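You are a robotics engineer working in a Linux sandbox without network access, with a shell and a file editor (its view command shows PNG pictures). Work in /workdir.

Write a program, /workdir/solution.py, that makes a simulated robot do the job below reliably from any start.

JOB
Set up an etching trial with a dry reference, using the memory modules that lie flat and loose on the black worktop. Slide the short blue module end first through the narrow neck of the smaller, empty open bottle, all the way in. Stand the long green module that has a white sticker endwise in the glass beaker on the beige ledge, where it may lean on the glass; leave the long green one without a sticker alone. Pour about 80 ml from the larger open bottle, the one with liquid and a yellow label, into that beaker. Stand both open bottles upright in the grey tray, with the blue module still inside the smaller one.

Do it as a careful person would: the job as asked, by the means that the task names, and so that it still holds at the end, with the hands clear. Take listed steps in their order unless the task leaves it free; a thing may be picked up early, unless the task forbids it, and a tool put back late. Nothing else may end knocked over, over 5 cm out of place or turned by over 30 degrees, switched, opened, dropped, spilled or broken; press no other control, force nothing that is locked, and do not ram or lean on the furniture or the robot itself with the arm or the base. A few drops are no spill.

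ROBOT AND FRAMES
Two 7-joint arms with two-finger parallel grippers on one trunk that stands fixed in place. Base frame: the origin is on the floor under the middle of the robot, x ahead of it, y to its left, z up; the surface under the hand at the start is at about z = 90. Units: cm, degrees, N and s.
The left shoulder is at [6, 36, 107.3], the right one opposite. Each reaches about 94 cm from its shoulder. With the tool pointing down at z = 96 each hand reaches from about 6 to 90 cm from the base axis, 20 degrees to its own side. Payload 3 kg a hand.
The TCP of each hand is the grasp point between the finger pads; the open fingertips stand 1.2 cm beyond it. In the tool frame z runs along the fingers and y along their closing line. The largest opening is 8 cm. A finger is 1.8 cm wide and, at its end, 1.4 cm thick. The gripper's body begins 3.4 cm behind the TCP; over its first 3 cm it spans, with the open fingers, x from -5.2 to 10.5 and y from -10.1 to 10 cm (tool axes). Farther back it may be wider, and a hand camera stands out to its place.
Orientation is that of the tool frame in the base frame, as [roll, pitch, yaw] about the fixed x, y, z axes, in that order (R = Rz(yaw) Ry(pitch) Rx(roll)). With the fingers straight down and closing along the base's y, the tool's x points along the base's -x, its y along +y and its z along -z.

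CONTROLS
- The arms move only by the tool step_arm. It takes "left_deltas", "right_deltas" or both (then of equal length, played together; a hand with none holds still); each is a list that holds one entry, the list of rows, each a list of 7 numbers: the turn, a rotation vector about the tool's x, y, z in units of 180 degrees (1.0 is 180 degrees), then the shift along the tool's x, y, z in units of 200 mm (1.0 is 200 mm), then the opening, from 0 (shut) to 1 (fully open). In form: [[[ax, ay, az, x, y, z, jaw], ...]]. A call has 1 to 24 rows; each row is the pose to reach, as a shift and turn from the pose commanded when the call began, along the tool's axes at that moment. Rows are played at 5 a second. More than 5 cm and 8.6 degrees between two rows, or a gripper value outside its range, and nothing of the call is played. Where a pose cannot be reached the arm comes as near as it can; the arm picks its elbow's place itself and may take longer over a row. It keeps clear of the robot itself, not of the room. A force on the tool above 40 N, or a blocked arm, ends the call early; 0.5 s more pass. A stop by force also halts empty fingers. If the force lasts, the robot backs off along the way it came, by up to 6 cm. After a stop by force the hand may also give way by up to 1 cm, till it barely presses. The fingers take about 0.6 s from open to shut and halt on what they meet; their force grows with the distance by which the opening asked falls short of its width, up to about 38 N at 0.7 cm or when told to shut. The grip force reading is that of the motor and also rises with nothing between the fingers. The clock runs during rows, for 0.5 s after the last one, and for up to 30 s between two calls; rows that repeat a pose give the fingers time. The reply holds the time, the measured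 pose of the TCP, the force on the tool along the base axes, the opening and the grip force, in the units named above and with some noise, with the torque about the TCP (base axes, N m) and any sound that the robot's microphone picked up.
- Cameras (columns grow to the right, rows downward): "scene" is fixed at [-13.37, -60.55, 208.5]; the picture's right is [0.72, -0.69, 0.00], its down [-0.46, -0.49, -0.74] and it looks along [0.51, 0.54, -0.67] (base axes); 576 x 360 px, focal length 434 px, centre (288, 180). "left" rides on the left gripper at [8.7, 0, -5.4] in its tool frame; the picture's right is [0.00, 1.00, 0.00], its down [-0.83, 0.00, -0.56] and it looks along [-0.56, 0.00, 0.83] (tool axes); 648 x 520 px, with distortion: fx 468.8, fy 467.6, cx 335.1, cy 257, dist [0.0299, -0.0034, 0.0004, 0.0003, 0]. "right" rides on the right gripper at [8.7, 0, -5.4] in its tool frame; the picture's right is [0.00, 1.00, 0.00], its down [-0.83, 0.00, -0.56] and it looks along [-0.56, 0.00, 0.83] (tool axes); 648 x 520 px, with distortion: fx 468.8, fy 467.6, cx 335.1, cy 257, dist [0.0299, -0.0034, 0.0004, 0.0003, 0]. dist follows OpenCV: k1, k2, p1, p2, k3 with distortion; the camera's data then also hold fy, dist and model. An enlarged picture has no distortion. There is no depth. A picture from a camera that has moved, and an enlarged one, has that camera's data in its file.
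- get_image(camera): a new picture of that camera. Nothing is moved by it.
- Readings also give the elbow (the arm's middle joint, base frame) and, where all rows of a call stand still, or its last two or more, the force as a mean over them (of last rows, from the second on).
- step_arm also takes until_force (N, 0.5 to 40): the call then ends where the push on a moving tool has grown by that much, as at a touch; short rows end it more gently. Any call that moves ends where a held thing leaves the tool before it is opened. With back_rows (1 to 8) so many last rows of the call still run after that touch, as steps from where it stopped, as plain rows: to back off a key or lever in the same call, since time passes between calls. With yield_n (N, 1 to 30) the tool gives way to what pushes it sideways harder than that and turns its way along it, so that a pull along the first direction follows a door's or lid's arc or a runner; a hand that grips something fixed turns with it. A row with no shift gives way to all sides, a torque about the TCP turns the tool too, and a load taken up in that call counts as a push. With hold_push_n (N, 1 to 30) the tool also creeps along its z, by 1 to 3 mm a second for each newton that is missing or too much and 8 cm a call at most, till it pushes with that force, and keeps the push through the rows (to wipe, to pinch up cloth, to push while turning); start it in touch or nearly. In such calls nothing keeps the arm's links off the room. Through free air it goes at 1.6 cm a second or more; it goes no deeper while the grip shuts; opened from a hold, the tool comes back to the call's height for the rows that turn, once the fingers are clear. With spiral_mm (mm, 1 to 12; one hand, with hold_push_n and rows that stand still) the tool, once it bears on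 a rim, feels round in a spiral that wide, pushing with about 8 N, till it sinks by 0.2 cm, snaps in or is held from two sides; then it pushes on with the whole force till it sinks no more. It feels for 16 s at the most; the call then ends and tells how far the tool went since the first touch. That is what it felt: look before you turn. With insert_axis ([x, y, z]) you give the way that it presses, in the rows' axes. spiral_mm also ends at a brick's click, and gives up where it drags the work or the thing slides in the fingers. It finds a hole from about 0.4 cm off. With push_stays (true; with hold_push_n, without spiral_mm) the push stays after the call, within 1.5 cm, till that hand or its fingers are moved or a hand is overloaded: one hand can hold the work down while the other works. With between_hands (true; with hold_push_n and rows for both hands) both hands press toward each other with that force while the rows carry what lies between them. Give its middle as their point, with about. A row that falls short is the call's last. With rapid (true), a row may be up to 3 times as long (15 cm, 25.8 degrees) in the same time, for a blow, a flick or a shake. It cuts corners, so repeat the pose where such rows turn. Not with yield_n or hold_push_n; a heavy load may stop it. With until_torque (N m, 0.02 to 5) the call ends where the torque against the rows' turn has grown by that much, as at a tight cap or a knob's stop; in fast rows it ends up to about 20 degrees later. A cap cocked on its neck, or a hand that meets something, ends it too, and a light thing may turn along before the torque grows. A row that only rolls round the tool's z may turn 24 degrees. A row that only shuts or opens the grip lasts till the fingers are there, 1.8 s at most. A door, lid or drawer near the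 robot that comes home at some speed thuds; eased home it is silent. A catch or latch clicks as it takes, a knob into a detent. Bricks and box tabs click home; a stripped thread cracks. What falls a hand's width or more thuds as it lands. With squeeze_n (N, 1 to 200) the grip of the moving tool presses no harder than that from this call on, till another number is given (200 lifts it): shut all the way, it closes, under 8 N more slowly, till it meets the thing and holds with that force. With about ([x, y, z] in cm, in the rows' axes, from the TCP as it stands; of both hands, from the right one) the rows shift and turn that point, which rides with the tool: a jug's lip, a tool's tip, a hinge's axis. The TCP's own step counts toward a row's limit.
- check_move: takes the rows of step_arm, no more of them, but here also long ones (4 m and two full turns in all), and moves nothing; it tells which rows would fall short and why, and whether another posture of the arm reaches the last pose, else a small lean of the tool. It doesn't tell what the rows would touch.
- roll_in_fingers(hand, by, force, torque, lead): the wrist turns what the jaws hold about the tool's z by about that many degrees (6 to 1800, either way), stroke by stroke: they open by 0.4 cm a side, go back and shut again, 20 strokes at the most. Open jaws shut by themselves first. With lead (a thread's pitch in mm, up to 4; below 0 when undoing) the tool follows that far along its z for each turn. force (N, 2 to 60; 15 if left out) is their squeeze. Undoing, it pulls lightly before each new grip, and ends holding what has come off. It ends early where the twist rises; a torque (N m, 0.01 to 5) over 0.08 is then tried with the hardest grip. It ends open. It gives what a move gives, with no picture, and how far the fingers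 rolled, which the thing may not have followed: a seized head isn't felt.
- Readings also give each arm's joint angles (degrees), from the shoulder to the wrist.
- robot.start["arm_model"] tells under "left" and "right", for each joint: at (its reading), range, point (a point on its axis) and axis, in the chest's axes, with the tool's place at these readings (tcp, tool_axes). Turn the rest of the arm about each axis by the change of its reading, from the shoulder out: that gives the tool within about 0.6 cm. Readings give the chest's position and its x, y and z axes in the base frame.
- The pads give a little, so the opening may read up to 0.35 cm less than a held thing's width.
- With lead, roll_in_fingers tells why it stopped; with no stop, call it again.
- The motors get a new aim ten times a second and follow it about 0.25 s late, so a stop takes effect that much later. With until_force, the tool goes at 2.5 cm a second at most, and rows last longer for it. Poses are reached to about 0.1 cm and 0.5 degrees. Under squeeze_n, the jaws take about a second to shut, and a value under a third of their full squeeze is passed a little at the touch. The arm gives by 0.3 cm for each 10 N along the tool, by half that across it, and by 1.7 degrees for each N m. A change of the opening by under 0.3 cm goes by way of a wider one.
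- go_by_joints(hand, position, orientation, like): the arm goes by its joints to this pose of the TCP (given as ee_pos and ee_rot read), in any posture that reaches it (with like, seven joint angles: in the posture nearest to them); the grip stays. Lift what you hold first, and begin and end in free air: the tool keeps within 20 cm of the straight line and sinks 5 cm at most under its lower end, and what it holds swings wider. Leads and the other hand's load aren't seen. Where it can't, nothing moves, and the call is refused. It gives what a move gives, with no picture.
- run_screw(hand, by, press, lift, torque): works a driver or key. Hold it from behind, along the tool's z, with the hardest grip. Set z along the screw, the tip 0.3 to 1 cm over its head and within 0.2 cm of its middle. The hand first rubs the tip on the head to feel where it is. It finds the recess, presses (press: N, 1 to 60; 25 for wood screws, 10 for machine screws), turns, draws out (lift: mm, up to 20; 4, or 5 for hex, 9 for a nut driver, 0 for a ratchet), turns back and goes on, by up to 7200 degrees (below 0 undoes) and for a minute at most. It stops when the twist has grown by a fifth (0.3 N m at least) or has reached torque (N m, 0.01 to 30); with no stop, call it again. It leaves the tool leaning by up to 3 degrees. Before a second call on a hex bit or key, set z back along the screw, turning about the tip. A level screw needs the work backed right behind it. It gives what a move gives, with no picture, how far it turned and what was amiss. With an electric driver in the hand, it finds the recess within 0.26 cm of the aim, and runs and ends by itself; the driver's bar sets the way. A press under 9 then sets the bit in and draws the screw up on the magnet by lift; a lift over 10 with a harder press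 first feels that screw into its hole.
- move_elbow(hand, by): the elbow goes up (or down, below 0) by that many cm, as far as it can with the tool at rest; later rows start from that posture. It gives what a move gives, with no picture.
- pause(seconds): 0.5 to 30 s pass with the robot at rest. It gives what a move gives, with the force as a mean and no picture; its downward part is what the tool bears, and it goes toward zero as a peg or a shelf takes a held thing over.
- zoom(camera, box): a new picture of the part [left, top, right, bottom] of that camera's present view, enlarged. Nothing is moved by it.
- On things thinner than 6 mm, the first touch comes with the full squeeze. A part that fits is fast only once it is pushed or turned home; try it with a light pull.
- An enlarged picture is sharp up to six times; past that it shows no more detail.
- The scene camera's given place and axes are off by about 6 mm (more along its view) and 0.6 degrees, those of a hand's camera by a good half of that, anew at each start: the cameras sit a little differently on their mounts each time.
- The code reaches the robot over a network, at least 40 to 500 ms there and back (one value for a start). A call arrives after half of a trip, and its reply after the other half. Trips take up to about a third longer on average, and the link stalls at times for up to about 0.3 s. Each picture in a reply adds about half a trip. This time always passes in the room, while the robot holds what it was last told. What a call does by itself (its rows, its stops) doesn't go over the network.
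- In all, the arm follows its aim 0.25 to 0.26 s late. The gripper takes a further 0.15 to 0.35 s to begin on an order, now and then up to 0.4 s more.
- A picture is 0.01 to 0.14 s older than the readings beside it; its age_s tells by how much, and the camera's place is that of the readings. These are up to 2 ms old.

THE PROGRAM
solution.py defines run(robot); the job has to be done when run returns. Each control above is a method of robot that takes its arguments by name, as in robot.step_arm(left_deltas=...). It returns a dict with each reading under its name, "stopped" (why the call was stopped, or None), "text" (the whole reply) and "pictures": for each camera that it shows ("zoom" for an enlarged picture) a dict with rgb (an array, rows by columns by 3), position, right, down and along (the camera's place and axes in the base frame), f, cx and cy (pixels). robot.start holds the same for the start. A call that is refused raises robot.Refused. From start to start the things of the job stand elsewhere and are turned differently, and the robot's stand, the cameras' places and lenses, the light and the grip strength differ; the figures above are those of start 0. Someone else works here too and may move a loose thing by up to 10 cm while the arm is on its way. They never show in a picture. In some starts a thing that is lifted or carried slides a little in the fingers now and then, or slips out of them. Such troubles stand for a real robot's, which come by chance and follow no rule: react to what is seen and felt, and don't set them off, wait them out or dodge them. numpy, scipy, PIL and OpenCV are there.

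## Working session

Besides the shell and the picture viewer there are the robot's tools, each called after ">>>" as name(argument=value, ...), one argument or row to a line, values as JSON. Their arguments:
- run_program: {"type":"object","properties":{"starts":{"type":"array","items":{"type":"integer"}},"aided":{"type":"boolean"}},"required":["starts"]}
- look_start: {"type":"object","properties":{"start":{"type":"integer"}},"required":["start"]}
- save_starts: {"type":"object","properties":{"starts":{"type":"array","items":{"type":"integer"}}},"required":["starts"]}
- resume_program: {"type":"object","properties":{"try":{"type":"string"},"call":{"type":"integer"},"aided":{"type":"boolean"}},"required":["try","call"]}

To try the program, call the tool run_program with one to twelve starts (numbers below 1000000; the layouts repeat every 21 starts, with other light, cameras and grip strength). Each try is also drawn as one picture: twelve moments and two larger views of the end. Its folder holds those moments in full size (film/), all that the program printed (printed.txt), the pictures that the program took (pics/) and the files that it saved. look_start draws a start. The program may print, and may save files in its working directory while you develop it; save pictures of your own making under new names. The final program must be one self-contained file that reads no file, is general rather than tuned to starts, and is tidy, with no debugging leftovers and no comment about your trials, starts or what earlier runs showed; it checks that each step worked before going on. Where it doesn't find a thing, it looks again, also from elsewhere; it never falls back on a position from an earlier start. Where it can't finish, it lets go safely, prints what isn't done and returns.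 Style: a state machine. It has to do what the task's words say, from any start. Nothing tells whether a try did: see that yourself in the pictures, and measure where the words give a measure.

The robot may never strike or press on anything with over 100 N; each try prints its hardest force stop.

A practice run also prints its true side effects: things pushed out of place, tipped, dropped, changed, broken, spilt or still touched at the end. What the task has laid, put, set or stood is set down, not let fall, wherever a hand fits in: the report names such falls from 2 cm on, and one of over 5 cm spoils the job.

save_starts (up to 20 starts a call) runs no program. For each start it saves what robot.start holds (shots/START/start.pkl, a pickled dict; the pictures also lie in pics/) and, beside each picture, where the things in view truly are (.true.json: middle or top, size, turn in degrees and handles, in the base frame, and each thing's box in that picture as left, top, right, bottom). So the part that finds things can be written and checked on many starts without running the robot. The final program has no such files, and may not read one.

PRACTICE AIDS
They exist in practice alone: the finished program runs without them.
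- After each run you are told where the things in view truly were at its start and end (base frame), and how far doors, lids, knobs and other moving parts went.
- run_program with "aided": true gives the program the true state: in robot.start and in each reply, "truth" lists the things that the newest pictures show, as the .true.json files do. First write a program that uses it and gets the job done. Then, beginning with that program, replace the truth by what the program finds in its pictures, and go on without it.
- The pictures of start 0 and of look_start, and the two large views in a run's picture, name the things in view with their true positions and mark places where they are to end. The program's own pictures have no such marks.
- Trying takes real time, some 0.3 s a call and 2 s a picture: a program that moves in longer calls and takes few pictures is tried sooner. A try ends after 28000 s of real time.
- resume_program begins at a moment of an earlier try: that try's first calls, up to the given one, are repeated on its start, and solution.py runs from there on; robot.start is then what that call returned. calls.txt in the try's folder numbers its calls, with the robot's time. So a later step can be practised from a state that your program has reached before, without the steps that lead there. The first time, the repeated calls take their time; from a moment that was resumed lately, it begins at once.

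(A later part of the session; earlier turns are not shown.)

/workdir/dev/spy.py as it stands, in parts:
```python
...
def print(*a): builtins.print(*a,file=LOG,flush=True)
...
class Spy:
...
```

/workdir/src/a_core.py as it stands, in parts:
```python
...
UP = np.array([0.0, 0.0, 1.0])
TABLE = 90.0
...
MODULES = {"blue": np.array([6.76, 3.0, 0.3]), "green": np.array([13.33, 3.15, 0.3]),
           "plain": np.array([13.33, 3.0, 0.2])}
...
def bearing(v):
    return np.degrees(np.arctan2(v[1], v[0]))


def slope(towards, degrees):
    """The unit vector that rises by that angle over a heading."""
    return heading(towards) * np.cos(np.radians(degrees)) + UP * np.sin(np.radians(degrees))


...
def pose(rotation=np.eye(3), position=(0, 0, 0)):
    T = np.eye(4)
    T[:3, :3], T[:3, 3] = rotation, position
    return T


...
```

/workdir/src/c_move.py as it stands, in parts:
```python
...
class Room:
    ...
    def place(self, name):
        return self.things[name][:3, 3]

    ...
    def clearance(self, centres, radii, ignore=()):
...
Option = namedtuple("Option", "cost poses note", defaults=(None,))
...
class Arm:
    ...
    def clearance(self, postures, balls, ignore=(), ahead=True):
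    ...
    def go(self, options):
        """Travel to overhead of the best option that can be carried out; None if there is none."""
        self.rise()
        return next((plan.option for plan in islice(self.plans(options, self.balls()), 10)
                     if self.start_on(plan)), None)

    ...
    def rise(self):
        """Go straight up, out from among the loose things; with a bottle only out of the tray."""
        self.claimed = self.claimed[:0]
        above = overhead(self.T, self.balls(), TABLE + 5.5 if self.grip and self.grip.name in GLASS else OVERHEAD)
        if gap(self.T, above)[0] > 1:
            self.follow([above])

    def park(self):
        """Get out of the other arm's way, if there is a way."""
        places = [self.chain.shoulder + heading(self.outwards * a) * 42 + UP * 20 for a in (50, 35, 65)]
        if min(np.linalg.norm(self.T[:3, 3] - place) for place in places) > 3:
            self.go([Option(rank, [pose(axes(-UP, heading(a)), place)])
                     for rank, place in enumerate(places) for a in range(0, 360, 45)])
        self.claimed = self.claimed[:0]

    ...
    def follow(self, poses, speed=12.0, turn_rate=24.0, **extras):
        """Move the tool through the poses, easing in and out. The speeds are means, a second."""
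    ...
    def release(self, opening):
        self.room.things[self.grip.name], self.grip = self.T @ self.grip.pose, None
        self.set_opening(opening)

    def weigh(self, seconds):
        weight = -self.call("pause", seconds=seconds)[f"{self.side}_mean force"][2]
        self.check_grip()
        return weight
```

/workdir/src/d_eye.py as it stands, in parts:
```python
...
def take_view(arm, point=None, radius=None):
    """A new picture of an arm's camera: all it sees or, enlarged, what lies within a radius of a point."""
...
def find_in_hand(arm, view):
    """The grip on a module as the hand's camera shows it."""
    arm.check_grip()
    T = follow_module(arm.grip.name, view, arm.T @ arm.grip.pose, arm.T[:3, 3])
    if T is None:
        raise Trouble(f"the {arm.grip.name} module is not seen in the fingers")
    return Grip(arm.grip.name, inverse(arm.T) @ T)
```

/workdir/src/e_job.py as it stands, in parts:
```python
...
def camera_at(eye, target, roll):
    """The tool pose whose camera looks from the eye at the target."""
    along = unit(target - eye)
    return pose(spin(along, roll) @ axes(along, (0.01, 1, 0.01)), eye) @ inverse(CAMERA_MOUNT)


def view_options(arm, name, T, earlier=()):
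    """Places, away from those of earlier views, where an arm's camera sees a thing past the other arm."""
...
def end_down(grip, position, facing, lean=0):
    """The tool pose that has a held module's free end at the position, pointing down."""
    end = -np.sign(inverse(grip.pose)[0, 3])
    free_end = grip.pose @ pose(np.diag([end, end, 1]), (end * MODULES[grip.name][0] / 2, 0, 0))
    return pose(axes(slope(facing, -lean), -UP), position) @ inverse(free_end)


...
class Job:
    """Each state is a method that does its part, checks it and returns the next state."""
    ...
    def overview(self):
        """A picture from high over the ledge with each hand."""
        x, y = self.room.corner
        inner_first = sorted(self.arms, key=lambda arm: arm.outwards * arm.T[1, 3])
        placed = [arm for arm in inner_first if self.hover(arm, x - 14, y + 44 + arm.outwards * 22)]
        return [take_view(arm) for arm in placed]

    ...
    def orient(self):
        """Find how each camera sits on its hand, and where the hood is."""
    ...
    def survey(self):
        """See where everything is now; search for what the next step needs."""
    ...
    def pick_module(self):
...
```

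```bash
cd /workdir && for n in 113 123; do tail -22 runs/020_start$n/log.txt | cut -c1-220; done
```

```text
  21 go_b l  t 52.7  [62.8, -3.19, 107.28] F [-0.1, -0.3, -0.5] open 7.99 q [43, 41, 5, 62, -42, 100, -60] dev 0 
  22 get_image left
  near blue 0.94 [-0.03 -0.16  0.01]
  23 step l  t 56.1  [62.8, -3.49, 94.53] F [-0.3, -0.1, 0.0] open 4.63 q [42, 47, 5, 69, -42, 90, -52]  
  24 get_image left
  near blue 0.96 [-0.01  0.03  0.08]
  25 step l  t 59.2  [62.58, -3.41, 92.37] F [-0.1, -0.6, -1.3] open 4.63 q [42, 48, 5, 71, -42, 88, -50]  
  26 step l {'until_force': 2.0} t 63.1 STOP stopped in row 15 (left hand): the force on the tool changed by as much as was asked; the commanded pose now lies on the row's line, as far along as the tool got [62.52, -3.57
  27 step l  t 65.5  [62.53, -3.57, 91.92] F [0.2, -0.5, 0.1] open 2.92 q [42, 48, 5, 71, -43, 87, -50]  
  28 step l  t 67.5  [62.53, -3.56, 93.89] F [0.8, 0.2, -0.8] open 2.92 q [42, 47, 5, 71, -42, 89, -51]  
  29 get_image left
  module 0.97 [0.14 0.23 0.09] [-1.31 -2.34  3.31]
  30 step l  t 70.6  [62.56, -3.63, 108.6] F [0.1, -0.2, 0.4] open 2.92 q [44, 41, 4, 60, -42, 102, -61]  
Traceback (most recent call last):
  File "solution.py", line 1760, in run
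    job.survey(); job.pick_module(); flip(job); job.todo.pop(0)
                                     ~~~~^^^^^
  File "solution.py", line 1746, in flip
    o=arm.go(options); arm.follow(o.poses); arm.feel(-UP*1.5,1.5); arm.release(8); arm.weigh(2); arm.rise()
                                  ^^^^^^^
AttributeError: 'NoneType' object has no attribute 'poses'

  29 step l  t 71.0  [62.75, -8.2, 91.89] F [0.4, 0.1, -0.2] open 2.93 q [58, 51, -21, 67, -12, 77, -62]  
  30 step l  t 73.1  [62.74, -8.2, 93.79] F [-0.3, -0.5, -0.6] open 2.93 q [58, 50, -21, 66, -12, 78, -62]  
  31 get_image left
  module 0.96 [0.24 0.21 0.1 ] [-0.15 -0.62  4.01]
  32 step l  t 76.5 STOP stopped in row 8 (left hand): the held thing left the tool; the commanded pose is now the measured one [62.79, -8.18, 108.39] F [0.2, 0.2, 0.4] open 0.0 q [56, 47, -20, 50, -14, 96, -68]  
Traceback (most recent call last):
  File "solution.py", line 1760, in run
    job.survey(); job.pick_module(); flip(job); job.todo.pop(0)
                                     ~~~~^^^^^
  File "solution.py", line 1742, in flip
    arm=job.holder; name=arm.grip.name; arm.rise()
                                        ~~~~~~~~^^
  File "solution.py", line 550, in rise
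    self.follow([above])
    ~~~~~~~~~~~^^^^^^^^^
  File "solution.py", line 581, in follow
    self.check(self.play([path[part[0] - 1 + round(s * len(part))] for s in share], **extras))
    ~~~~~~~~~~^^^^^^^^^^^^^^^^^^^^^^^^^^^^^^^^^^^^^^^^^^^^^^^^^^^^^^^^^^^^^^^^^^^^^^^^^^^^^^^^
  File "solution.py", line 562, in check
    raise Trouble(f"the {self.side} arm stopped: {reply['stopped']}")
<run_path>.Trouble: the left arm stopped: stopped in row 8 (left hand): the held thing left the tool; the commanded pose is now the measured one
```

```bash
cd /workdir && cat src/a_core.py src/b_arm.py src/c_move.py src/d_eye.py src/e_job.py dev/spy.py > solution.py && cat >> solution.py <<'E'

def flip(job):
    arm=job.holder; name=arm.grip.name; arm.rise(); other=arm.other
    o=arm.go([Option(0,[end_down(arm.grip,np.array([38.,0,112]),f)]) for f in (75,90,105,255,270,285)])
    arm.grip=find_in_hand(arm,take_view(arm)); arm.claimed=arm.claimed[:0]
    M=arm.T@arm.grip.pose; c=M[:3,3]
    opts=[Option(r/30+abs(t)/40,[camera_at(c+slope(bearing(-M[:3,2])+t,r)*d,c,roll)]) for r in (10,20,30) for t in (0,-20,20) for d in (28,36) for roll in range(0,360,90)]
    print('BACK',other.go(opts) is not None); take_view(other,c,MODULES[name][0]/2+1)
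    other.park()
    spots=[np.r_[job.room.corner+(dx,dy),TABLE] for dx in ((-8,-16,-24) if name=='blue' else (-2,2,6)) for dy in range(20,50,4)]
    spots.sort(key=lambda s:-job.room.clearance((s+UP*5)[None,None],np.ones(1))[0]*0-min(np.linalg.norm(s[:2]-T[:2,3]) for T in job.room.things.values()))
    options=[Option(k/2+h/3+(30-abs(lean))/10,[end_down(arm.grip,spot+UP*h,f,lean)]) for k,spot in enumerate(spots[:4]) for h in (1,3,5) for f in range(0,360,30) for lean in (-30,-20,20,30)]
    options=[o for o in options if (o.poses[0]@arm.grip.pose)[2,2]<-0.1]
    o=arm.go(options); arm.follow(o.poses); arm.release(8); arm.weigh(2); arm.rise()
    spot=job.room.place(name)*(1,1,0)+UP*TABLE
    job.room.things[name]=pose(position=spot)
    views=[]
    for k in range(2):
        arm.go(view_options(arm,name,job.room.things[name],views)); views.append(take_view(arm)); take_view(arm,spot,12)
    print('TRUTH',SPY.truth.get('laptop memory module' if name=='blue' else 'memory module'))

def run(robot):
    global SPY,JOB
    SPY=Spy(robot); JOB=job=Job(SPY)
    try:
        job.orient()
        for k in range(2):
            job.survey(); job.pick_module(); flip(job); job.todo.pop(0)
        job.overview()
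    except Exception: print(traceback.format_exc())
E
```

```text
(no output)
```

>>> run_program(
  starts=[113,122],
  aided=true,
)

```text
start 113: the program ran to its end; ended at 237 s after 105 calls; force stops 0; side effects: none; picture: runs/021_start113/film.png
truly, at the start (base frame, cm): laptop memory module middle [63.6, -0.7, 90.5], turned 72.0 degrees; sample bottle top [44.9, -19.2, 90.4], turned 54.0 degrees; column stand middle [93.9, 26.9, 118.0], turned -90.0 degrees; memory module middle [65.1, 1.0, 90.2], turned -99.0 degrees; beaker top [51.7, 2.7, 90.4], turned -80.0 degrees; etchant bottle middle [37.7, 37.9, 96.8], turned -134.0 degrees; lab beaker middle [51.7, 2.9, 94.7], turned -80.0 degrees; laptop tray middle [36.0, 9.3, 91.6], turned -85.0 degrees; sample bottle middle [44.9, -19.2, 94.7], turned 54.0 degrees; bluish PTFE tubing middle [76.9, 31.5, 105.7]; luer collar middle [79.6, 29.6, 108.0], turned -150.0 degrees; thin PTFE tubing middle [84.6, 21.3, 116.0]; luer socket middle [80.1, 28.7, 108.1], turned -150.0 degrees; luer socket middle [80.7, -4.1, 110.2], turned -86.0 degrees; luer collar middle [80.6, -4.6, 109.2], turned -86.0 degrees; pump plug middle [50.7, -42.7, 107.0], turned -90.0 degrees
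truly, at the end (base frame, cm): laptop memory module middle [41.9, -6.2, 90.2], turned 173.0 degrees; sample bottle top [44.9, -19.2, 90.4], turned 54.0 degrees; column stand middle [93.9, 26.9, 118.0], turned -90.0 degrees; memory module middle [55.8, -19.5, 90.4], turned -141.0 degrees; beaker top [51.7, 2.7, 90.4], turned -80.0 degrees; etchant bottle middle [37.7, 37.9, 96.8], turned -134.0 degrees; lab beaker middle [51.7, 2.9, 94.7], turned -80.0 degrees; laptop tray middle [36.0, 9.3, 91.6], turned -85.0 degrees; sample bottle middle [44.9, -19.2, 94.7], turned 54.0 degrees; thin PTFE tubing middle [84.6, 21.3, 116.0]; blue ported cap middle [76.6, 24.2, 97.6], turned -90.0 degrees; pump plug middle [50.7, -42.7, 107.0], turned -90.0 degrees; thin PTFE tubing middle [88.8, 27.1, 117.0]; blue ported cap middle [76.3, 30.0, 96.6], turned -90.0 degrees; memory module middle [68.8, 29.1, 93.3], turned -116.0 degrees
truly, parts that move: white tube clamp turns from 0 (shut) to 60 (open) degrees: -0 at the start, -0 to -0 on the way, -0 at the end; pump speed dial turns from 0 (shut) to 270 (open) degrees: 129.6 at the start, 129.6 to 129.6 on the way, 129.6 at the end; tube clamp catch slides from 0 (shut) to 5 (open) mm: -0 at the start, -0 to -0 on the way, -0 at the end; pump rotor turns from 0 (shut) to 360 (open) degrees: -0 at the start, -0 to -0 on the way, -0 at the end

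start 122: the program ran to its end; ended at 202 s after 107 calls; force stops 0; side effects: none; picture: runs/021_start122/film.png
truly, at the start (base frame, cm): laptop memory module middle [63.6, -0.7, 90.5], turned 72.0 degrees; sample bottle top [54.0, -26.2, 90.4], turned -106.0 degrees; column stand middle [93.9, 26.9, 118.0], turned -90.0 degrees; memory module middle [65.1, 1.0, 90.2], turned -99.0 degrees; beaker top [54.5, 35.4, 90.4], turned -134.0 degrees; etchant bottle middle [43.7, 28.7, 96.8], turned 170.0 degrees; lab beaker middle [54.6, 35.5, 94.7], turned -134.0 degrees; laptop tray middle [35.2, 6.9, 91.6], turned 17.0 degrees; sample bottle middle [54.0, -26.2, 94.7], turned -106.0 degrees; bluish PTFE tubing middle [76.9, 31.5, 105.7]; luer collar middle [79.6, 29.6, 108.0], turned -150.0 degrees; luer socket middle [80.1, 28.7, 108.1], turned -150.0 degrees; white vent plug middle [75.0, 30.0, 101.4], turned -90.0 degrees; white vent plug middle [75.8, 24.8, 103.4], turned -90.0 degrees; bluish PTFE tubing middle [77.9, 21.7, 105.7]; blue ported cap middle [76.3, 30.0, 96.6], turned -90.0 degrees
truly, at the end (base frame, cm): laptop memory module middle [41.8, -14.4, 90.2], turned -179.0 degrees; sample bottle top [54.0, -26.2, 90.4], turned -106.0 degrees; column stand middle [93.9, 26.9, 118.0], turned -90.0 degrees; memory module middle [56.6, -3.0, 90.4], turned 120.0 degrees; beaker top [54.5, 35.4, 90.4], turned -134.0 degrees; etchant bottle middle [43.7, 28.7, 96.8], turned 170.0 degrees; lab beaker middle [54.6, 35.5, 94.7], turned -134.0 degrees; laptop tray middle [35.2, 6.9, 91.6], turned 17.0 degrees; sample bottle middle [54.0, -26.2, 94.7], turned -106.0 degrees; blue ported cap middle [76.6, 24.2, 97.6], turned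 -90.0 degrees; pump plug middle [50.7, -42.7, 107.0], turned -90.0 degrees; thin PTFE tubing middle [88.8, 27.1, 117.0]; blue ported cap middle [76.3, 30.0, 96.6], turned -90.0 degrees; memory module middle [68.8, 29.1, 93.3], turned -116.0 degrees
truly, parts that move: white tube clamp turns from 0 (shut) to 60 (open) degrees: -0 at the start, -0 to -0 on the way, -0 at the end; tube clamp catch slides from 0 (shut) to 5 (open) mm: -0 at the start, -0 to -0 on the way, -0 at the end
```

```bash
cd /workdir; ls; ls runs | tail -20; wc -l src/*.py; cat dev/build.sh
```

```text
dev
old
pics
runs
shots
solution.py
src
start0
viz
014_start5
015_start105
015_start106
015_start108
015_start110
016_start106
017_start106
018_start105
018_start106
018_start108
018_start112
018_start115
018_start118
018_start122
018_start125
019_start125
020_start113
020_start123
021_start113
021_start122
  116 src/a_core.py
  126 src/b_arm.py
  380 src/c_move.py
  475 src/d_eye.py
  585 src/e_job.py
 1682 total
#!/bin/sh
# usage: build.sh stub|dev|final
cd /workdir
case $1 in
stub) cat src/a_core.py src/b_arm.py src/c_move.py src/d_eye.py dev/stub.py src/e_job.py dev/spy.py > solution.py;;
dev) cat src/a_core.py src/b_arm.py src/c_move.py src/d_eye.py src/e_job.py dev/spy.py > solution.py;;
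final) cat src/a_core.py src/b_arm.py src/c_move.py src/d_eye.py src/e_job.py > solution.py;;
esac
python -c "import ast;ast.parse(open('solution.py').read())"; wc -l solution.py
```

```bash
cd /workdir; cat src/a_core.py src/b_arm.py
```

```text
"""Set up an etching trial: two memory modules, a measured pour, two bottles into the tray.

Units are cm and degrees. Poses are 4 x 4 matrices in the robot's base frame.
"""
from collections import Counter, namedtuple
from enum import Enum, auto
from functools import reduce
from itertools import islice, product

import cv2
import numpy as np
from scipy import ndimage
from scipy.spatial.distance import cdist
from scipy.spatial.transform import Rotation

UP = np.array([0.0, 0.0, 1.0])
TABLE = 90.0
FULL_OPENING = 8.0
FINGER_TIP, FINGER_HALF_WIDTH = 1.2, 0.9

# Glassware: overall height and radius, and the height of the shoulder and radius of the neck.
Glass = namedtuple("Glass", "height radius shoulder neck")
GLASS = {"sample": Glass(9.35, 2.8, 5.6, 2.03), "etchant": Glass(13.7, 3.6, 9.6, 2.03), "beaker": Glass(9.5, 3.6, 9.5, 3.6)}
BOTTLES = ("sample", "etchant")
GLASS_FLOOR = 0.4
TRAY = np.array([19.5, 12.9, 3.2])
MODULES = {"blue": np.array([6.76, 3.0, 0.3]), "green": np.array([13.33, 3.15, 0.3]),
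           "plain": np.array([13.33, 3.0, 0.2])}


class Trouble(Exception):
    """A step did not work; the state machine decides how to go on."""


# ---------------------------------------------------------------- geometry

def unit(v):
    return np.asarray(v, float) / np.linalg.norm(v)


def heading(degrees):
    return np.array([np.cos(np.radians(degrees)), np.sin(np.radians(degrees)), 0.0])


def bearing(v):
    return np.degrees(np.arctan2(v[1], v[0]))


def slope(towards, degrees):
    """The unit vector that rises by that angle over a heading."""
    return heading(towards) * np.cos(np.radians(degrees)) + UP * np.sin(np.radians(degrees))


def wrap(degrees):
    return (degrees + 180) % 360 - 180


def pose(rotation=np.eye(3), position=(0, 0, 0)):
    T = np.eye(4)
    T[:3, :3], T[:3, 3] = rotation, position
    return T


def spin(axis, degrees):
    return Rotation.from_rotvec(unit(axis) * np.radians(degrees)).as_matrix()


def axes(z, x_hint):
    y = unit(np.cross(z, x_hint))
    return np.column_stack([np.cross(y, unit(z)), y, unit(z)])


def shifted(T, by):
    return pose(T[:3, :3], T[:3, 3] + by)


def inverse(T):
    return np.linalg.inv(T)


def apply(T, points):
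    return np.asarray(points, float) @ T[:3, :3].T + T[:3, 3]


def rotation_between(A, B):
    return Rotation.from_matrix(B[:3, :3] @ A[:3, :3].T).as_rotvec()


def gap(A, B):
    """Distance and angle between two poses."""
    return np.linalg.norm(B[:3, 3] - A[:3, 3]), np.degrees(np.linalg.norm(rotation_between(A, B)))


def blend(A, B, share):
    turned = Rotation.from_rotvec(rotation_between(A, B) * share).as_matrix()
    return pose(turned @ A[:3, :3], A[:3, 3] + share * (B[:3, 3] - A[:3, 3]))


def densify(poses, step, turn):
    """The path through the poses in steps of at most that length and angle."""
    path = [poses[0]]
    for A, B in zip(poses, poses[1:]):
        count = int(np.ceil(max(np.divide(gap(A, B), (step, turn)).max(), 1e-6)))
        path += [blend(A, B, k / count) for k in range(1, count + 1)]
    return path


def axis_turns(axis, radians):
    """Rotation matrices about a coordinate axis, one for each angle."""
    i, j = (axis + 1) % 3, (axis + 2) % 3
    R = np.zeros(np.shape(radians) + (3, 3))
    R[..., axis, axis] = 1
    R[..., i, i] = R[..., j, j] = np.cos(radians)
    R[..., j, i] = np.sin(radians)
    R[..., i, j] = -R[..., j, i]
    return R


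# ---------------------------------------------------------------- arm model

JOINT_AXES = (2, 1, 2, 1, 2, 1, 2)
JOINT_OFFSETS = np.array([[0, 0, 0], [0, 0, 0], [0, 0, 0], [8.25, 0, 31.6], [-8.25, 0, 38.4],
                          [0, 0, 0], [-8.8, 0, 20.7]])
# Balls (x, y, z, radius) that enclose the right arm's links, in the frame of the joint before each.
LINK_BALLS = [
    [(0, -6, 0, 7), (0, 0, -10, 7), (0, 0, -20, 7)],
    [(0, 6, 0, 7), (0, 2, 7, 7), (0, 0, 16, 7)],
    [(0, 0, 23, 7), (5, 2, 29, 7), (8.25, 5, 31.6, 6.5)],
    [(0, -5, 0, 6.5), (-4, -1, 4, 7), (-8.25, 0, 9, 7)],
    [(0, 0, -22, 6.5), (0, 4, -17, 6), (0, 7.5, -12, 4.8), (0, 9, -6.5, 4.8), (0, 8, 0, 6), (0, 3.5, 0, 6)],
    [(0, 0, 0, 6), (-4.5, 0, -1, 5.8), (-8.8, 0, -3.5, 5.8), (-8.8, 0, 1.5, 5.4)],
]
HAND_BALLS = np.array(
    [(0, y, z, 2.3) for y in np.linspace(-8.2, 8.2, 8) for z in (-5.3, -8.4)]
    + [(0, y, -12, 2.6) for y in (-7.5, 7.5)]
    + [(0, 0, -14.5, 4.8), (-3.8, 0, -5.6, 2), (-3.8, 0, -7, 2), (5.5, 0, -8, 1.7), (9.25, 0, -6.4, 2.1)])
TOOL_LINK = 6
# The ranges used of the three shoulder joints: they keep the elbow off the trunk, and the arm
# in the postures that go_by_joints takes as they are asked.
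SHOULDER_RANGES = [(-130, 130), (-58, 99), (-105, 105)]
CAMERA_MOUNT = pose(np.column_stack([(0, 1, 0), (-0.8263, 0, -0.5633), (-0.5633, 0, 0.8263)]), (8.65, 0, -5.35))

Grip = namedtuple("Grip", "name pose")   # a held thing and its pose in the tool frame


def thing_balls(name):
    """Balls that enclose a bottle or a module, in its own frame."""
    if name in MODULES:
        length, width, _ = MODULES[name]
        return np.array([(x, y, 0, 1.0) for x in np.linspace(0.7 - length / 2, length / 2 - 0.7, 7)
                         for y in (0.8 - width / 2, width / 2 - 0.8)])
    glass = GLASS[name]
    foot = [(*heading(a)[:2] * (glass.radius - 1), 1.1, 1.1) for a in range(0, 360, 45)]
    body = [(0, 0, z, glass.radius) for z in np.linspace(glass.radius, glass.shoulder - 2, 3)]
    return np.array(foot + body + [(0, 0, glass.height - 1.5, glass.neck + 0.3)])


def tool_balls(opening, grip=None):
    """Balls that enclose the hand and what it holds, in the tool frame."""
    balls = [HAND_BALLS] + [(0, side * (opening / 2 + out), z, radius) for side in (1, -1)
                            for out, z, radius in ((0.7, 0.1, 1.2), (2.0, -2.2, 1.4))]
    if grip:
        load = thing_balls(grip.name)
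        balls.append(np.c_[apply(grip.pose, load[:, :3]), load[:, 3]])
    return np.vstack(balls)


class Chain:
    """Kinematics of one arm; the left one is the mirror image of the right one."""

    def __init__(self, start, side):
        model = start["arm_model"][side]
        self.limits = np.array(model["range"], float)
        self.limits[:3] = SHOULDER_RANGES
        self.shoulder = np.add(start["chest position"], model["point"][0])
        mirror = np.sign(model["axis"][0][2])
        self.signs = np.array([mirror, 1] * 3 + [mirror])
        self.ball_links = [link for link, balls in enumerate(LINK_BALLS) for _ in balls]
        self.link_balls = np.vstack(LINK_BALLS) * (1, mirror, 1, 1)

    def frames(self, postures):
        angles = np.radians(np.atleast_2d(postures) * self.signs)
        R, P = np.zeros((len(angles), 7, 3, 3)), np.zeros((len(angles), 7, 3))
        rotation, position = np.eye(3), self.shoulder
        for j, axis in enumerate(JOINT_AXES):
            position = position + rotation @ JOINT_OFFSETS[j]
            rotation = rotation @ axis_turns(axis, angles[:, j])
            R[:, j], P[:, j] = rotation, position
        return R, P

    def tool(self, posture):
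        R, P = self.frames(posture)
        return pose(R[0, TOOL_LINK], P[0, TOOL_LINK])

    def balls(self, postures, tool):
        """Centres of the balls in each posture, and their radii."""
        R, P = self.frames(postures)
        links = self.ball_links + [TOOL_LINK] * len(tool)
        local = np.vstack([self.link_balls, tool])
        return np.einsum("nkab,kb->nka", R[:, links], local[:, :3]) + P[:, links], local[:, 3]

    def slack(self, postures):
        """Degrees left to the nearest joint limit or to a stretched elbow."""
        to_limit = np.minimum(postures - self.limits[:, 0], self.limits[:, 1] - postures).min(-1)
        return np.minimum(to_limit, postures[..., 3] - 32)

    def postures(self, T):
        """Postures that reach a tool pose: closed form, for a sweep of the last joint."""
        upper, fore, wrist = JOINT_OFFSETS[[3, 4, 6]]
        a, b = np.linalg.norm(upper), np.linalg.norm(fore)
        q7 = np.radians(np.arange(*self.limits[6], 3.0)) * self.signs[6]
        R6 = T[:3, :3] @ axis_turns(2, -q7)
        reach = T[:3, 3] - R6 @ wrist - self.shoulder
        found = []
        with np.errstate(invalid="ignore"):
            q4 = np.arccos(upper @ fore / (a * b)) + np.arccos(((reach ** 2).sum(1) - a * a - b * b) / (2 * a * b))
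            in4, in6 = axis_turns(1, -q4) @ upper + fore, np.einsum("nab,na->nb", R6, reach)
            for flip in (1, -1):
                q6 = np.arctan2(-in6[:, 0], in6[:, 2]) + flip * np.arccos(in4[:, 2] / np.hypot(in6[:, 0], in6[:, 2]))
                in5 = np.einsum("nab,nb->na", axis_turns(1, q6), in6)
                q5 = np.arctan2(0, in4[:, 0]) - np.arctan2(in5[:, 1], in5[:, 0])
                M = R6 @ axis_turns(1, -q6) @ axis_turns(2, -q5) @ axis_turns(1, -q4)
                for s in (1, -1):
                    found.append(np.column_stack([np.arctan2(s * M[:, 1, 2], s * M[:, 0, 2]), s * np.arccos(M[:, 2, 2]),
                                                  np.arctan2(s * M[:, 2, 1], -s * M[:, 2, 0]), q4, q5, q6, q7]))
            middle = self.limits.mean(1)
            postures = wrap(np.degrees(np.vstack(found)) * self.signs - middle) + middle
            return postures[self.slack(postures) > 8]

    def track(self, posture, poses):
        """The postures that step_arm passes on its way through the poses; None if it would stall."""
        passed = [np.array(posture, float)]
        for goal in densify([self.tool(posture)] + list(poses), 2.0, 5.0)[1:]:
            R, P = self.frames(passed[-1])
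            joints = R[0, range(7), :, JOINT_AXES] * self.signs[:, None]
            jacobian = np.hstack([np.cross(joints, P[0, TOOL_LINK] - P[0]), joints]).T
            error = np.r_[goal[:3, 3] - P[0, TOOL_LINK], rotation_between(R[0, TOOL_LINK], goal)]
            q = passed[-1] + np.degrees(jacobian.T @ np.linalg.solve(jacobian @ jacobian.T + 1e-6 * np.eye(6), error))
            if np.abs(q - passed[-1]).max() > 20 or self.slack(q) < min(4, self.slack(passed[0]) - 1):
                return None
            passed.append(q)
        return np.array(passed)
```

```bash
cd /workdir; cat src/c_move.py
```

```text
# ---------------------------------------------------------------- room model

LEDGE_DEPTH = 31.5
FAR = 200.0
# The hood and its fixed equipment as (x from, x to, y from, y to, z from, z to), measured from
# the corner where the ledge's far edge meets the hood's right wall.
HOOD = np.array([
    (-LEDGE_DEPTH, FAR, -10, FAR, -FAR, TABLE - 1.2),    # ledge and worktop
    (-6.5, FAR, -FAR, 0, 0, FAR),                        # right wall
    (-12, 0, -12, 2, 0, 110),                            # plug and cord
    (-6, FAR, -FAR, FAR, 164, FAR),                      # sash
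    (19, FAR, 27, FAR, 0, 148),                          # pump, stand and flasks
    (15.5, 25, 34, 47, 95.5, 99.5),                      # middle of the pump's hose
    (17.8, 25, 27, 34, 95.5, 101),                       # its end
    (8.5, 25, 49.5, 62, 0, 99),                          # flow cell
    (4.5, 25, 59.5, 78, 0, 96.5),                        # board rack
    (15, 25, 48, 74, 0, 111),                            # capped bottles
])
MAST = np.array([(-40, -10, -12, 12, 0, 175)])
NEAREST_CORNER = np.array([50.0, -37.0])   # keep-out bound that holds until the hood has been seen
OVERHEAD = TABLE + 16                      # whatever is higher passes over every loose thing


def box_distance(points, low, high):
    """Distance of points from a box; below zero inside it."""
    outside = np.moveaxis(np.maximum(low - points, points - high), -1, 0)
    return np.sqrt(sum(np.maximum(part, 0) ** 2 for part in outside)) + np.minimum(reduce(np.maximum, outside), 0)


def thing_distance(name, local):
    """Distance of points, given in a thing's own frame, from that thing."""
    if name in GLASS:
        glass = GLASS[name]
        profile = np.stack([np.hypot(local[..., 0], local[..., 1]), local[..., 2]], -1)
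        return np.minimum(box_distance(profile, -FAR, (glass.radius, glass.shoulder)),
                          box_distance(profile, -FAR, (glass.neck, glass.height)))
    if name == "tray":
        half = TRAY * (0.5, 0.5, 1)
        hollow = half + (-0.5, -0.5, FAR)
        return np.maximum(box_distance(local, -half, half), -box_distance(local, -hollow, hollow))
    return box_distance(local, -MODULES[name] / 2, MODULES[name] / 2)


class Room:
    """Where things are, and how near a set of balls comes to them."""

    def __init__(self):
        self.corner = NEAREST_CORNER
        self.things = {}   # name: pose, of everything that has been seen and is not held

    def place(self, name):
        return self.things[name][:3, 3]

    def lies_flat(self, name):
        return name not in GLASS and name != "tray" and self.place(name)[2] < TABLE + 1.5

    def clearance(self, centres, radii, ignore=()):
        boxes = np.vstack([HOOD + np.repeat([*self.corner, 0], 2), MAST])
        distance = box_distance(centres[..., None, :], boxes[:, ::2], boxes[:, 1::2]).min(-1)
        for name, T in self.things.items():
            if name not in ignore and not self.lies_flat(name):
                distance = np.minimum(distance, thing_distance(name, apply(inverse(T), centres)))
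        return (distance - radii).min(-1)


# ---------------------------------------------------------------- moving an arm

SAFE_GAP = 0.8       # least clearance on a path that the tool follows exactly
ROOMY_GAP = 3.5      # clearance that is sought everywhere, and kept on the way between places
Option = namedtuple("Option", "cost poses note", defaults=(None,))
Plan = namedtuple("Plan", "cost option poses postures")


def overhead(T, balls, height=OVERHEAD):
    """The tool pose, raised till all of the tool and its load is above a height."""
    lowest = (apply(T, balls[:, :3])[:, 2] - balls[:, 3]).min()
    return shifted(T, UP * max(0, height - lowest))


def cheapest_first(options, work_out, least_extra):
    """Yield the plans for the options in about the order of their cost, working out no more than that takes."""
    waiting, ready = sorted(options, key=lambda option: option.cost), []
    while waiting or ready:
        if ready and (not waiting or ready[0].cost < waiting[0].cost + least_extra):
            yield ready.pop(0)
        else:
            ready = sorted([*ready, *work_out(waiting.pop(0))], key=lambda plan: plan.cost)


class Arm:
    """One arm: its readings, what it holds, planning and moving."""

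    def __init__(self, robot, side, room):
        self.robot, self.side, self.room = robot, side, room
        self.outwards = 1 if side == "left" else -1
        self.chain = Chain(robot.start, side)
        self.other = None
        self.asked_opening = FULL_OPENING
        self.grip = None
        self.origin = None                # where the held thing was taken from
        self.held_opening = 0.0           # and how wide the fingers stood on it then
        self.claimed = np.zeros((0, 7))   # postures it is about to pass, which the other arm keeps clear of
        self.lens = None                  # a picture of its camera, for the camera's data
        self.mount_error = np.eye(4)      # of that camera
        self.random = np.random.default_rng(0)
        self.read(robot.start)
        self.home = self.posture

    def read(self, reply):
        self.T = pose(Rotation.from_euler("xyz", reply[f"{self.side}_ee_rot"], degrees=True).as_matrix(),
                      reply[f"{self.side}_ee_pos"])
        self.posture = np.array(reply[f"{self.side}_joint angles"])
        self.opening = reply[f"{self.side}_opening"]

    def call(self, control, **arguments):
        try:
            reply = getattr(self.robot, control)(**arguments)
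        except self.robot.Refused as refusal:
            raise Trouble(f"{control} was refused: {refusal}") from refusal
        self.read(reply)
        self.other.read(reply)
        return reply

    # ---- planning

    def balls(self):
        return tool_balls(self.opening, self.grip)

    def occupied(self, ahead=True):
        """Centres and radii of the balls round this arm, where it is or, looking ahead, where it is about to be."""
        centres, radii = self.chain.balls(self.claimed if ahead and len(self.claimed) else self.posture, self.balls())
        return centres.reshape(-1, 3), np.tile(radii, len(centres))

    def clearance(self, postures, balls, ignore=(), ahead=True):
        centres, radii = self.chain.balls(postures, balls)
        theirs, their_radii = self.other.occupied(ahead)
        near = box_distance(theirs, centres.min((0, 1)), centres.max((0, 1))) < 20
        to_other = (cdist(centres.reshape(-1, 3), theirs[near]) - their_radii[near]).min(1, initial=FAR)
        to_other = (to_other.reshape(-1, len(radii)) - radii).min(1) / 2 - 1
        tool = slice(len(self.chain.ball_links), None)
        to_own = (np.linalg.norm(centres[:, tool, None] - centres[:, None, :7], axis=-1)
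                  - radii[tool, None] - radii[:7]).min((1, 2)) - 1
        return np.minimum(self.room.clearance(centres, radii, ignore), np.minimum(to_other, to_own))

    def discomfort(self, postures, balls, ignore, least=SAFE_GAP):
        """For each posture a cost of being near things or joint limits; infinite when nearer than the least gap."""
        clearance = self.clearance(postures, balls, ignore)
        cost = np.maximum(ROOMY_GAP - clearance, 0) + (np.maximum(30 - self.chain.slack(postures), 0) / 13) ** 3
        return np.where(clearance < least, np.inf, cost)

    def tool_fits(self, poses, balls, ignore=()):
        centres = np.array([apply(T, balls[:, :3]) for T in poses])
        return self.room.clearance(centres, balls[:, 3], ignore).min() >= SAFE_GAP

    def trace(self, posture, poses, balls, ignore=()):
        """The cost of following the poses from a posture, and the postures passed."""
        passed = self.chain.track(posture, poses)
        if passed is None or self.chain.slack(passed[1:]).min() < 8:
            return np.inf, None
        least = min(SAFE_GAP, self.clearance(passed[:1], balls, ignore)[0] - 0.1)
        whirl = np.abs(np.diff(passed, axis=0)).max()   # large near a singular posture
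        return self.discomfort(passed[1:], balls, ignore, least).max() + max(0, whirl - 8) / 2, passed

    def plans(self, options, balls, ignore=()):
        """Yield plans that come down from overhead and follow an option's poses."""

        def work_out(option):
            ends = self.chain.postures(option.poses[-1]) if self.tool_fits(option.poses, balls, ignore) else []
            if not len(ends):
                return
            poses = [overhead(option.poses[0], balls)] + option.poses
            change = np.abs(ends - self.posture)
            travel = (change.max(1) + change[:, [0, 2]].min(1) + np.abs(ends - self.home)[:, :3].max(1)) / 120
            costs = self.discomfort(ends, balls, ignore) + travel
            for _ in range(3):
                best = costs.argmin()
                if np.isfinite(costs[best]):
                    cost, passed = self.trace(ends[best], poses[::-1], balls, ignore)
                    if np.isfinite(cost):
                        yield Plan(option.cost + cost + travel[best], option, poses, passed[::-1])
                    costs[np.abs(ends - ends[best]).max(1) < 30] = np.inf

        return cheapest_first(options, work_out, 1.2)

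    def carry_plans(self, posture, options, grip):
        """Yield plans that take an open bottle upright, and as low as they can, to an option and through it."""
        balls, start = tool_balls(2 * GLASS[grip.name].radius, grip), self.chain.tool(posture)
        foot = (start @ grip.pose)[2, 3] - TABLE

        def work_out(option):
            if not self.tool_fits(option.poses, balls) or not len(self.chain.postures(option.poses[-1])):
                return
            goal_foot = (option.poses[0] @ grip.pose)[2, 3] - TABLE
            for height in (2.5, 5.5, 12, 16):
                way = [shifted(start, UP * (height - foot)),
                       shifted(option.poses[0], UP * max(0, height - goal_foot)), option.poses[0]]
                if self.tool_fits(densify(way, 2, 10), balls):
                    way_cost, passed = self.trace(posture, way, balls)
                    cost, rest = self.trace(passed[-1], option.poses, balls) if np.isfinite(way_cost) else (np.inf, None)
                    if np.isfinite(cost):
                        yield Plan(option.cost + max(cost, way_cost) + height / 6, option, way, np.vstack([passed, rest]))
                        return

        return cheapest_first(options, work_out, 3.0)

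    def route(self, goal, least_gap):
        """Postures that lead to the goal in straight, clear joint moves (two growing trees), or None."""
        balls = self.balls()
        ends = np.array([self.posture, goal])

        def margin(postures):
            centres, radii = self.chain.balls(postures, balls)
            height = (centres[..., 2] - radii)[:, len(self.chain.ball_links) - 4:].min(1) - OVERHEAD
            return np.minimum(self.clearance(postures, balls, ahead=False), height + ROOMY_GAP + 1)

        def clear(a, b):
            way = np.linspace(a, b, int(np.abs(b - a).max() / 2) + 2)
            near_ends = (at_ends - 0.3 + np.abs(way[:, None] - ends).max(2) / 8).min(1)
            return (margin(way) >= np.minimum(least_gap, near_ends)).all()

        at_ends = margin(ends)
        trees = [[ends[0]]], [[ends[1]]]
        way = list(ends) if clear(*ends) else None
        for attempt in range(200):
            if way:
                break
            own, opposite = trees[attempt % 2], trees[1 - attempt % 2]
            aim = self.random.normal(ends[0] + self.random.random() * (ends[1] - ends[0]), min(8 + attempt / 2, 50))
            branch = min(own, key=lambda b: np.linalg.norm(b[-1] - aim))
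            node = branch[-1] + (aim - branch[-1]) * min(1, 40 / np.abs(aim - branch[-1]).max())
            if self.chain.slack(node) > 8 and clear(branch[-1], node):
                own.append(branch + [node])
                rest = min(opposite, key=lambda b: np.linalg.norm(b[-1] - node))
                if clear(node, rest[-1]):
                    way = (own[-1] + rest[::-1])[::-1 if attempt % 2 else 1]
        if not way:
            return None
        short = [0]
        while short[-1] < len(way) - 1:
            short.append(next(k for k in range(len(way) - 1, short[-1], -1)
                              if k == short[-1] + 1 or clear(way[short[-1]], way[k])))
        way = [way[k] for k in short]
        for share, k in product((0.6, 0.4, 0.25), range(1, len(way) - 1)):
            node = way[k] + share * ((way[k - 1] + way[k + 1]) / 2 - way[k])
            if clear(way[k - 1], node) and clear(node, way[k + 1]):
                way[k] = node
        return way[1:]

    # ---- moving

    def travel(self, route):
        """Play a route, in pieces so short and straight that the arm keeps to it. Tells whether it did."""
        route, start = list(route), self.posture
        while route:
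            change = np.abs(route[0] - start)
            tips = self.chain.frames(np.linspace(start, route[0], 9))[1][:, TOOL_LINK]
            stray = np.linalg.norm(tips - np.linspace(tips[0], tips[-1], 9), axis=1).max()
            sag = min(tips[0, 2], tips[-1, 2]) - tips[:, 2].min()
            if stray < 10 and sag < 3 and (change < (50, 50, 50, 60, 60, 60, 100)).all() and self.go_to(route[0]):
                start = route.pop(0)
                if np.abs(np.diff(self.chain.frames([self.posture, start])[1], axis=0)).max() > 5:
                    print("  POSTURE", self.posture.round(), start.round())
                    return False
            elif change.max() > 8:
                route.insert(0, (start + route[0]) / 2)
            else:
                return False
        return True

    def go_to(self, posture):
        """One move by the joints. Tells whether the robot took it on."""
        T = self.chain.tool(posture)
        try:
            reply = self.call("go_by_joints", hand=self.side, position=T[:3, 3].tolist(), like=posture.tolist(),
                              orientation=Rotation.from_matrix(T[:3, :3]).as_euler("xyz", degrees=True).tolist())
        except Trouble:
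            return False
        self.check(reply)
        return True

    def start_on(self, plan):
        """Travel to where a plan begins. Tells whether that was possible."""
        for _ in range(3):
            route = self.route(plan.postures[0], ROOMY_GAP) or self.route(plan.postures[0], ROOMY_GAP / 2)
            if not route:
                break
            if self.travel(route):
                self.claim(plan)
                return True
        return False

    def go(self, options):
        """Travel to overhead of the best option that can be carried out; None if there is none."""
        self.rise()
        return next((plan.option for plan in islice(self.plans(options, self.balls()), 10)
                     if self.start_on(plan)), None)

    def claim(self, plan):
        self.claimed = np.vstack([plan.postures[:-1:3], plan.postures[-1]])

    def rise(self):
        """Go straight up, out from among the loose things; with a bottle only out of the tray."""
        self.claimed = self.claimed[:0]
        above = overhead(self.T, self.balls(), TABLE + 5.5 if self.grip and self.grip.name in GLASS else OVERHEAD)
        if gap(self.T, above)[0] > 1:
            self.follow([above])

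    def park(self):
        """Get out of the other arm's way, if there is a way."""
        places = [self.chain.shoulder + heading(self.outwards * a) * 42 + UP * 20 for a in (50, 35, 65)]
        if min(np.linalg.norm(self.T[:3, 3] - place) for place in places) > 3:
            self.go([Option(rank, [pose(axes(-UP, heading(a)), place)])
                     for rank, place in enumerate(places) for a in range(0, 360, 45)])
        self.claimed = self.claimed[:0]

    def check(self, reply):
        if reply["stopped"]:
            raise Trouble(f"the {self.side} arm stopped: {reply['stopped']}")
        self.check_grip()

    def play(self, poses, **extras):
        """One step_arm call with a row for each pose."""
        rows = []
        for T in poses:
            step = inverse(self.T) @ T
            turn = Rotation.from_matrix(step[:3, :3]).as_rotvec() / np.pi
            rows.append([*turn.tolist(), *(step[:3, 3] / 20).tolist(), self.asked_opening / FULL_OPENING])
        return self.call("step_arm", **{f"{self.side}_deltas": [rows]}, **extras)

    def follow(self, poses, speed=12.0, turn_rate=24.0, **extras):
        """Move the tool through the poses, easing in and out. The speeds are means, a second."""
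        fine = 8
        path = densify([self.T] + list(poses), speed / 5 / fine, turn_rate / 5 / fine)
        for part in np.array_split(np.arange(1, len(path)), int(np.ceil(len(path) / (24 * fine)))):
            count = min(24, int(np.ceil(len(part) / fine)) + 1)
            share = (1 - np.cos(np.pi * np.arange(1, count + 1) / count)) / 2
            self.check(self.play([path[part[0] - 1 + round(s * len(part))] for s in share], **extras))
        if gap(self.T, poses[-1])[0] > 1:
            raise Trouble(f"the {self.side} arm fell short")

    def feel(self, way, force, step=0.1):
        """Move along a vector until the push has grown by the force. Tells whether it has."""
        path = densify([self.T, shifted(self.T, way)], step, 1)[1:]
        for k in range(0, len(path), 24):
            if self.play(path[k:k + 24], until_force=force)["stopped"]:
                self.check_grip()
                return True
        return False

    def set_opening(self, opening):
        self.asked_opening = opening
        self.play([self.T] * 3)

    def has_lost_grip(self):
        return self.grip is not None and self.opening < self.held_opening - 0.7

    def check_grip(self):
        if self.has_lost_grip():
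            raise Trouble(f"the {self.grip.name} has slipped out of the fingers")

    def take(self, name, width):
        """Shut the fingers on a thing of that width."""
        self.set_opening(0)
        if abs(self.opening - (width - 0.15)) > 0.35:
            found = self.opening
            self.set_opening(min(FULL_OPENING, found + 1.5))
            raise Trouble(f"the fingers shut to {found:.1f} cm on the {name}")
        self.origin, self.held_opening = self.room.things.pop(name), self.opening
        self.grip = Grip(name, inverse(self.T) @ self.origin)

    def release(self, opening):
        self.room.things[self.grip.name], self.grip = self.T @ self.grip.pose, None
        self.set_opening(opening)

    def weigh(self, seconds):
        weight = -self.call("pause", seconds=seconds)[f"{self.side}_mean force"][2]
        self.check_grip()
        return weight
```

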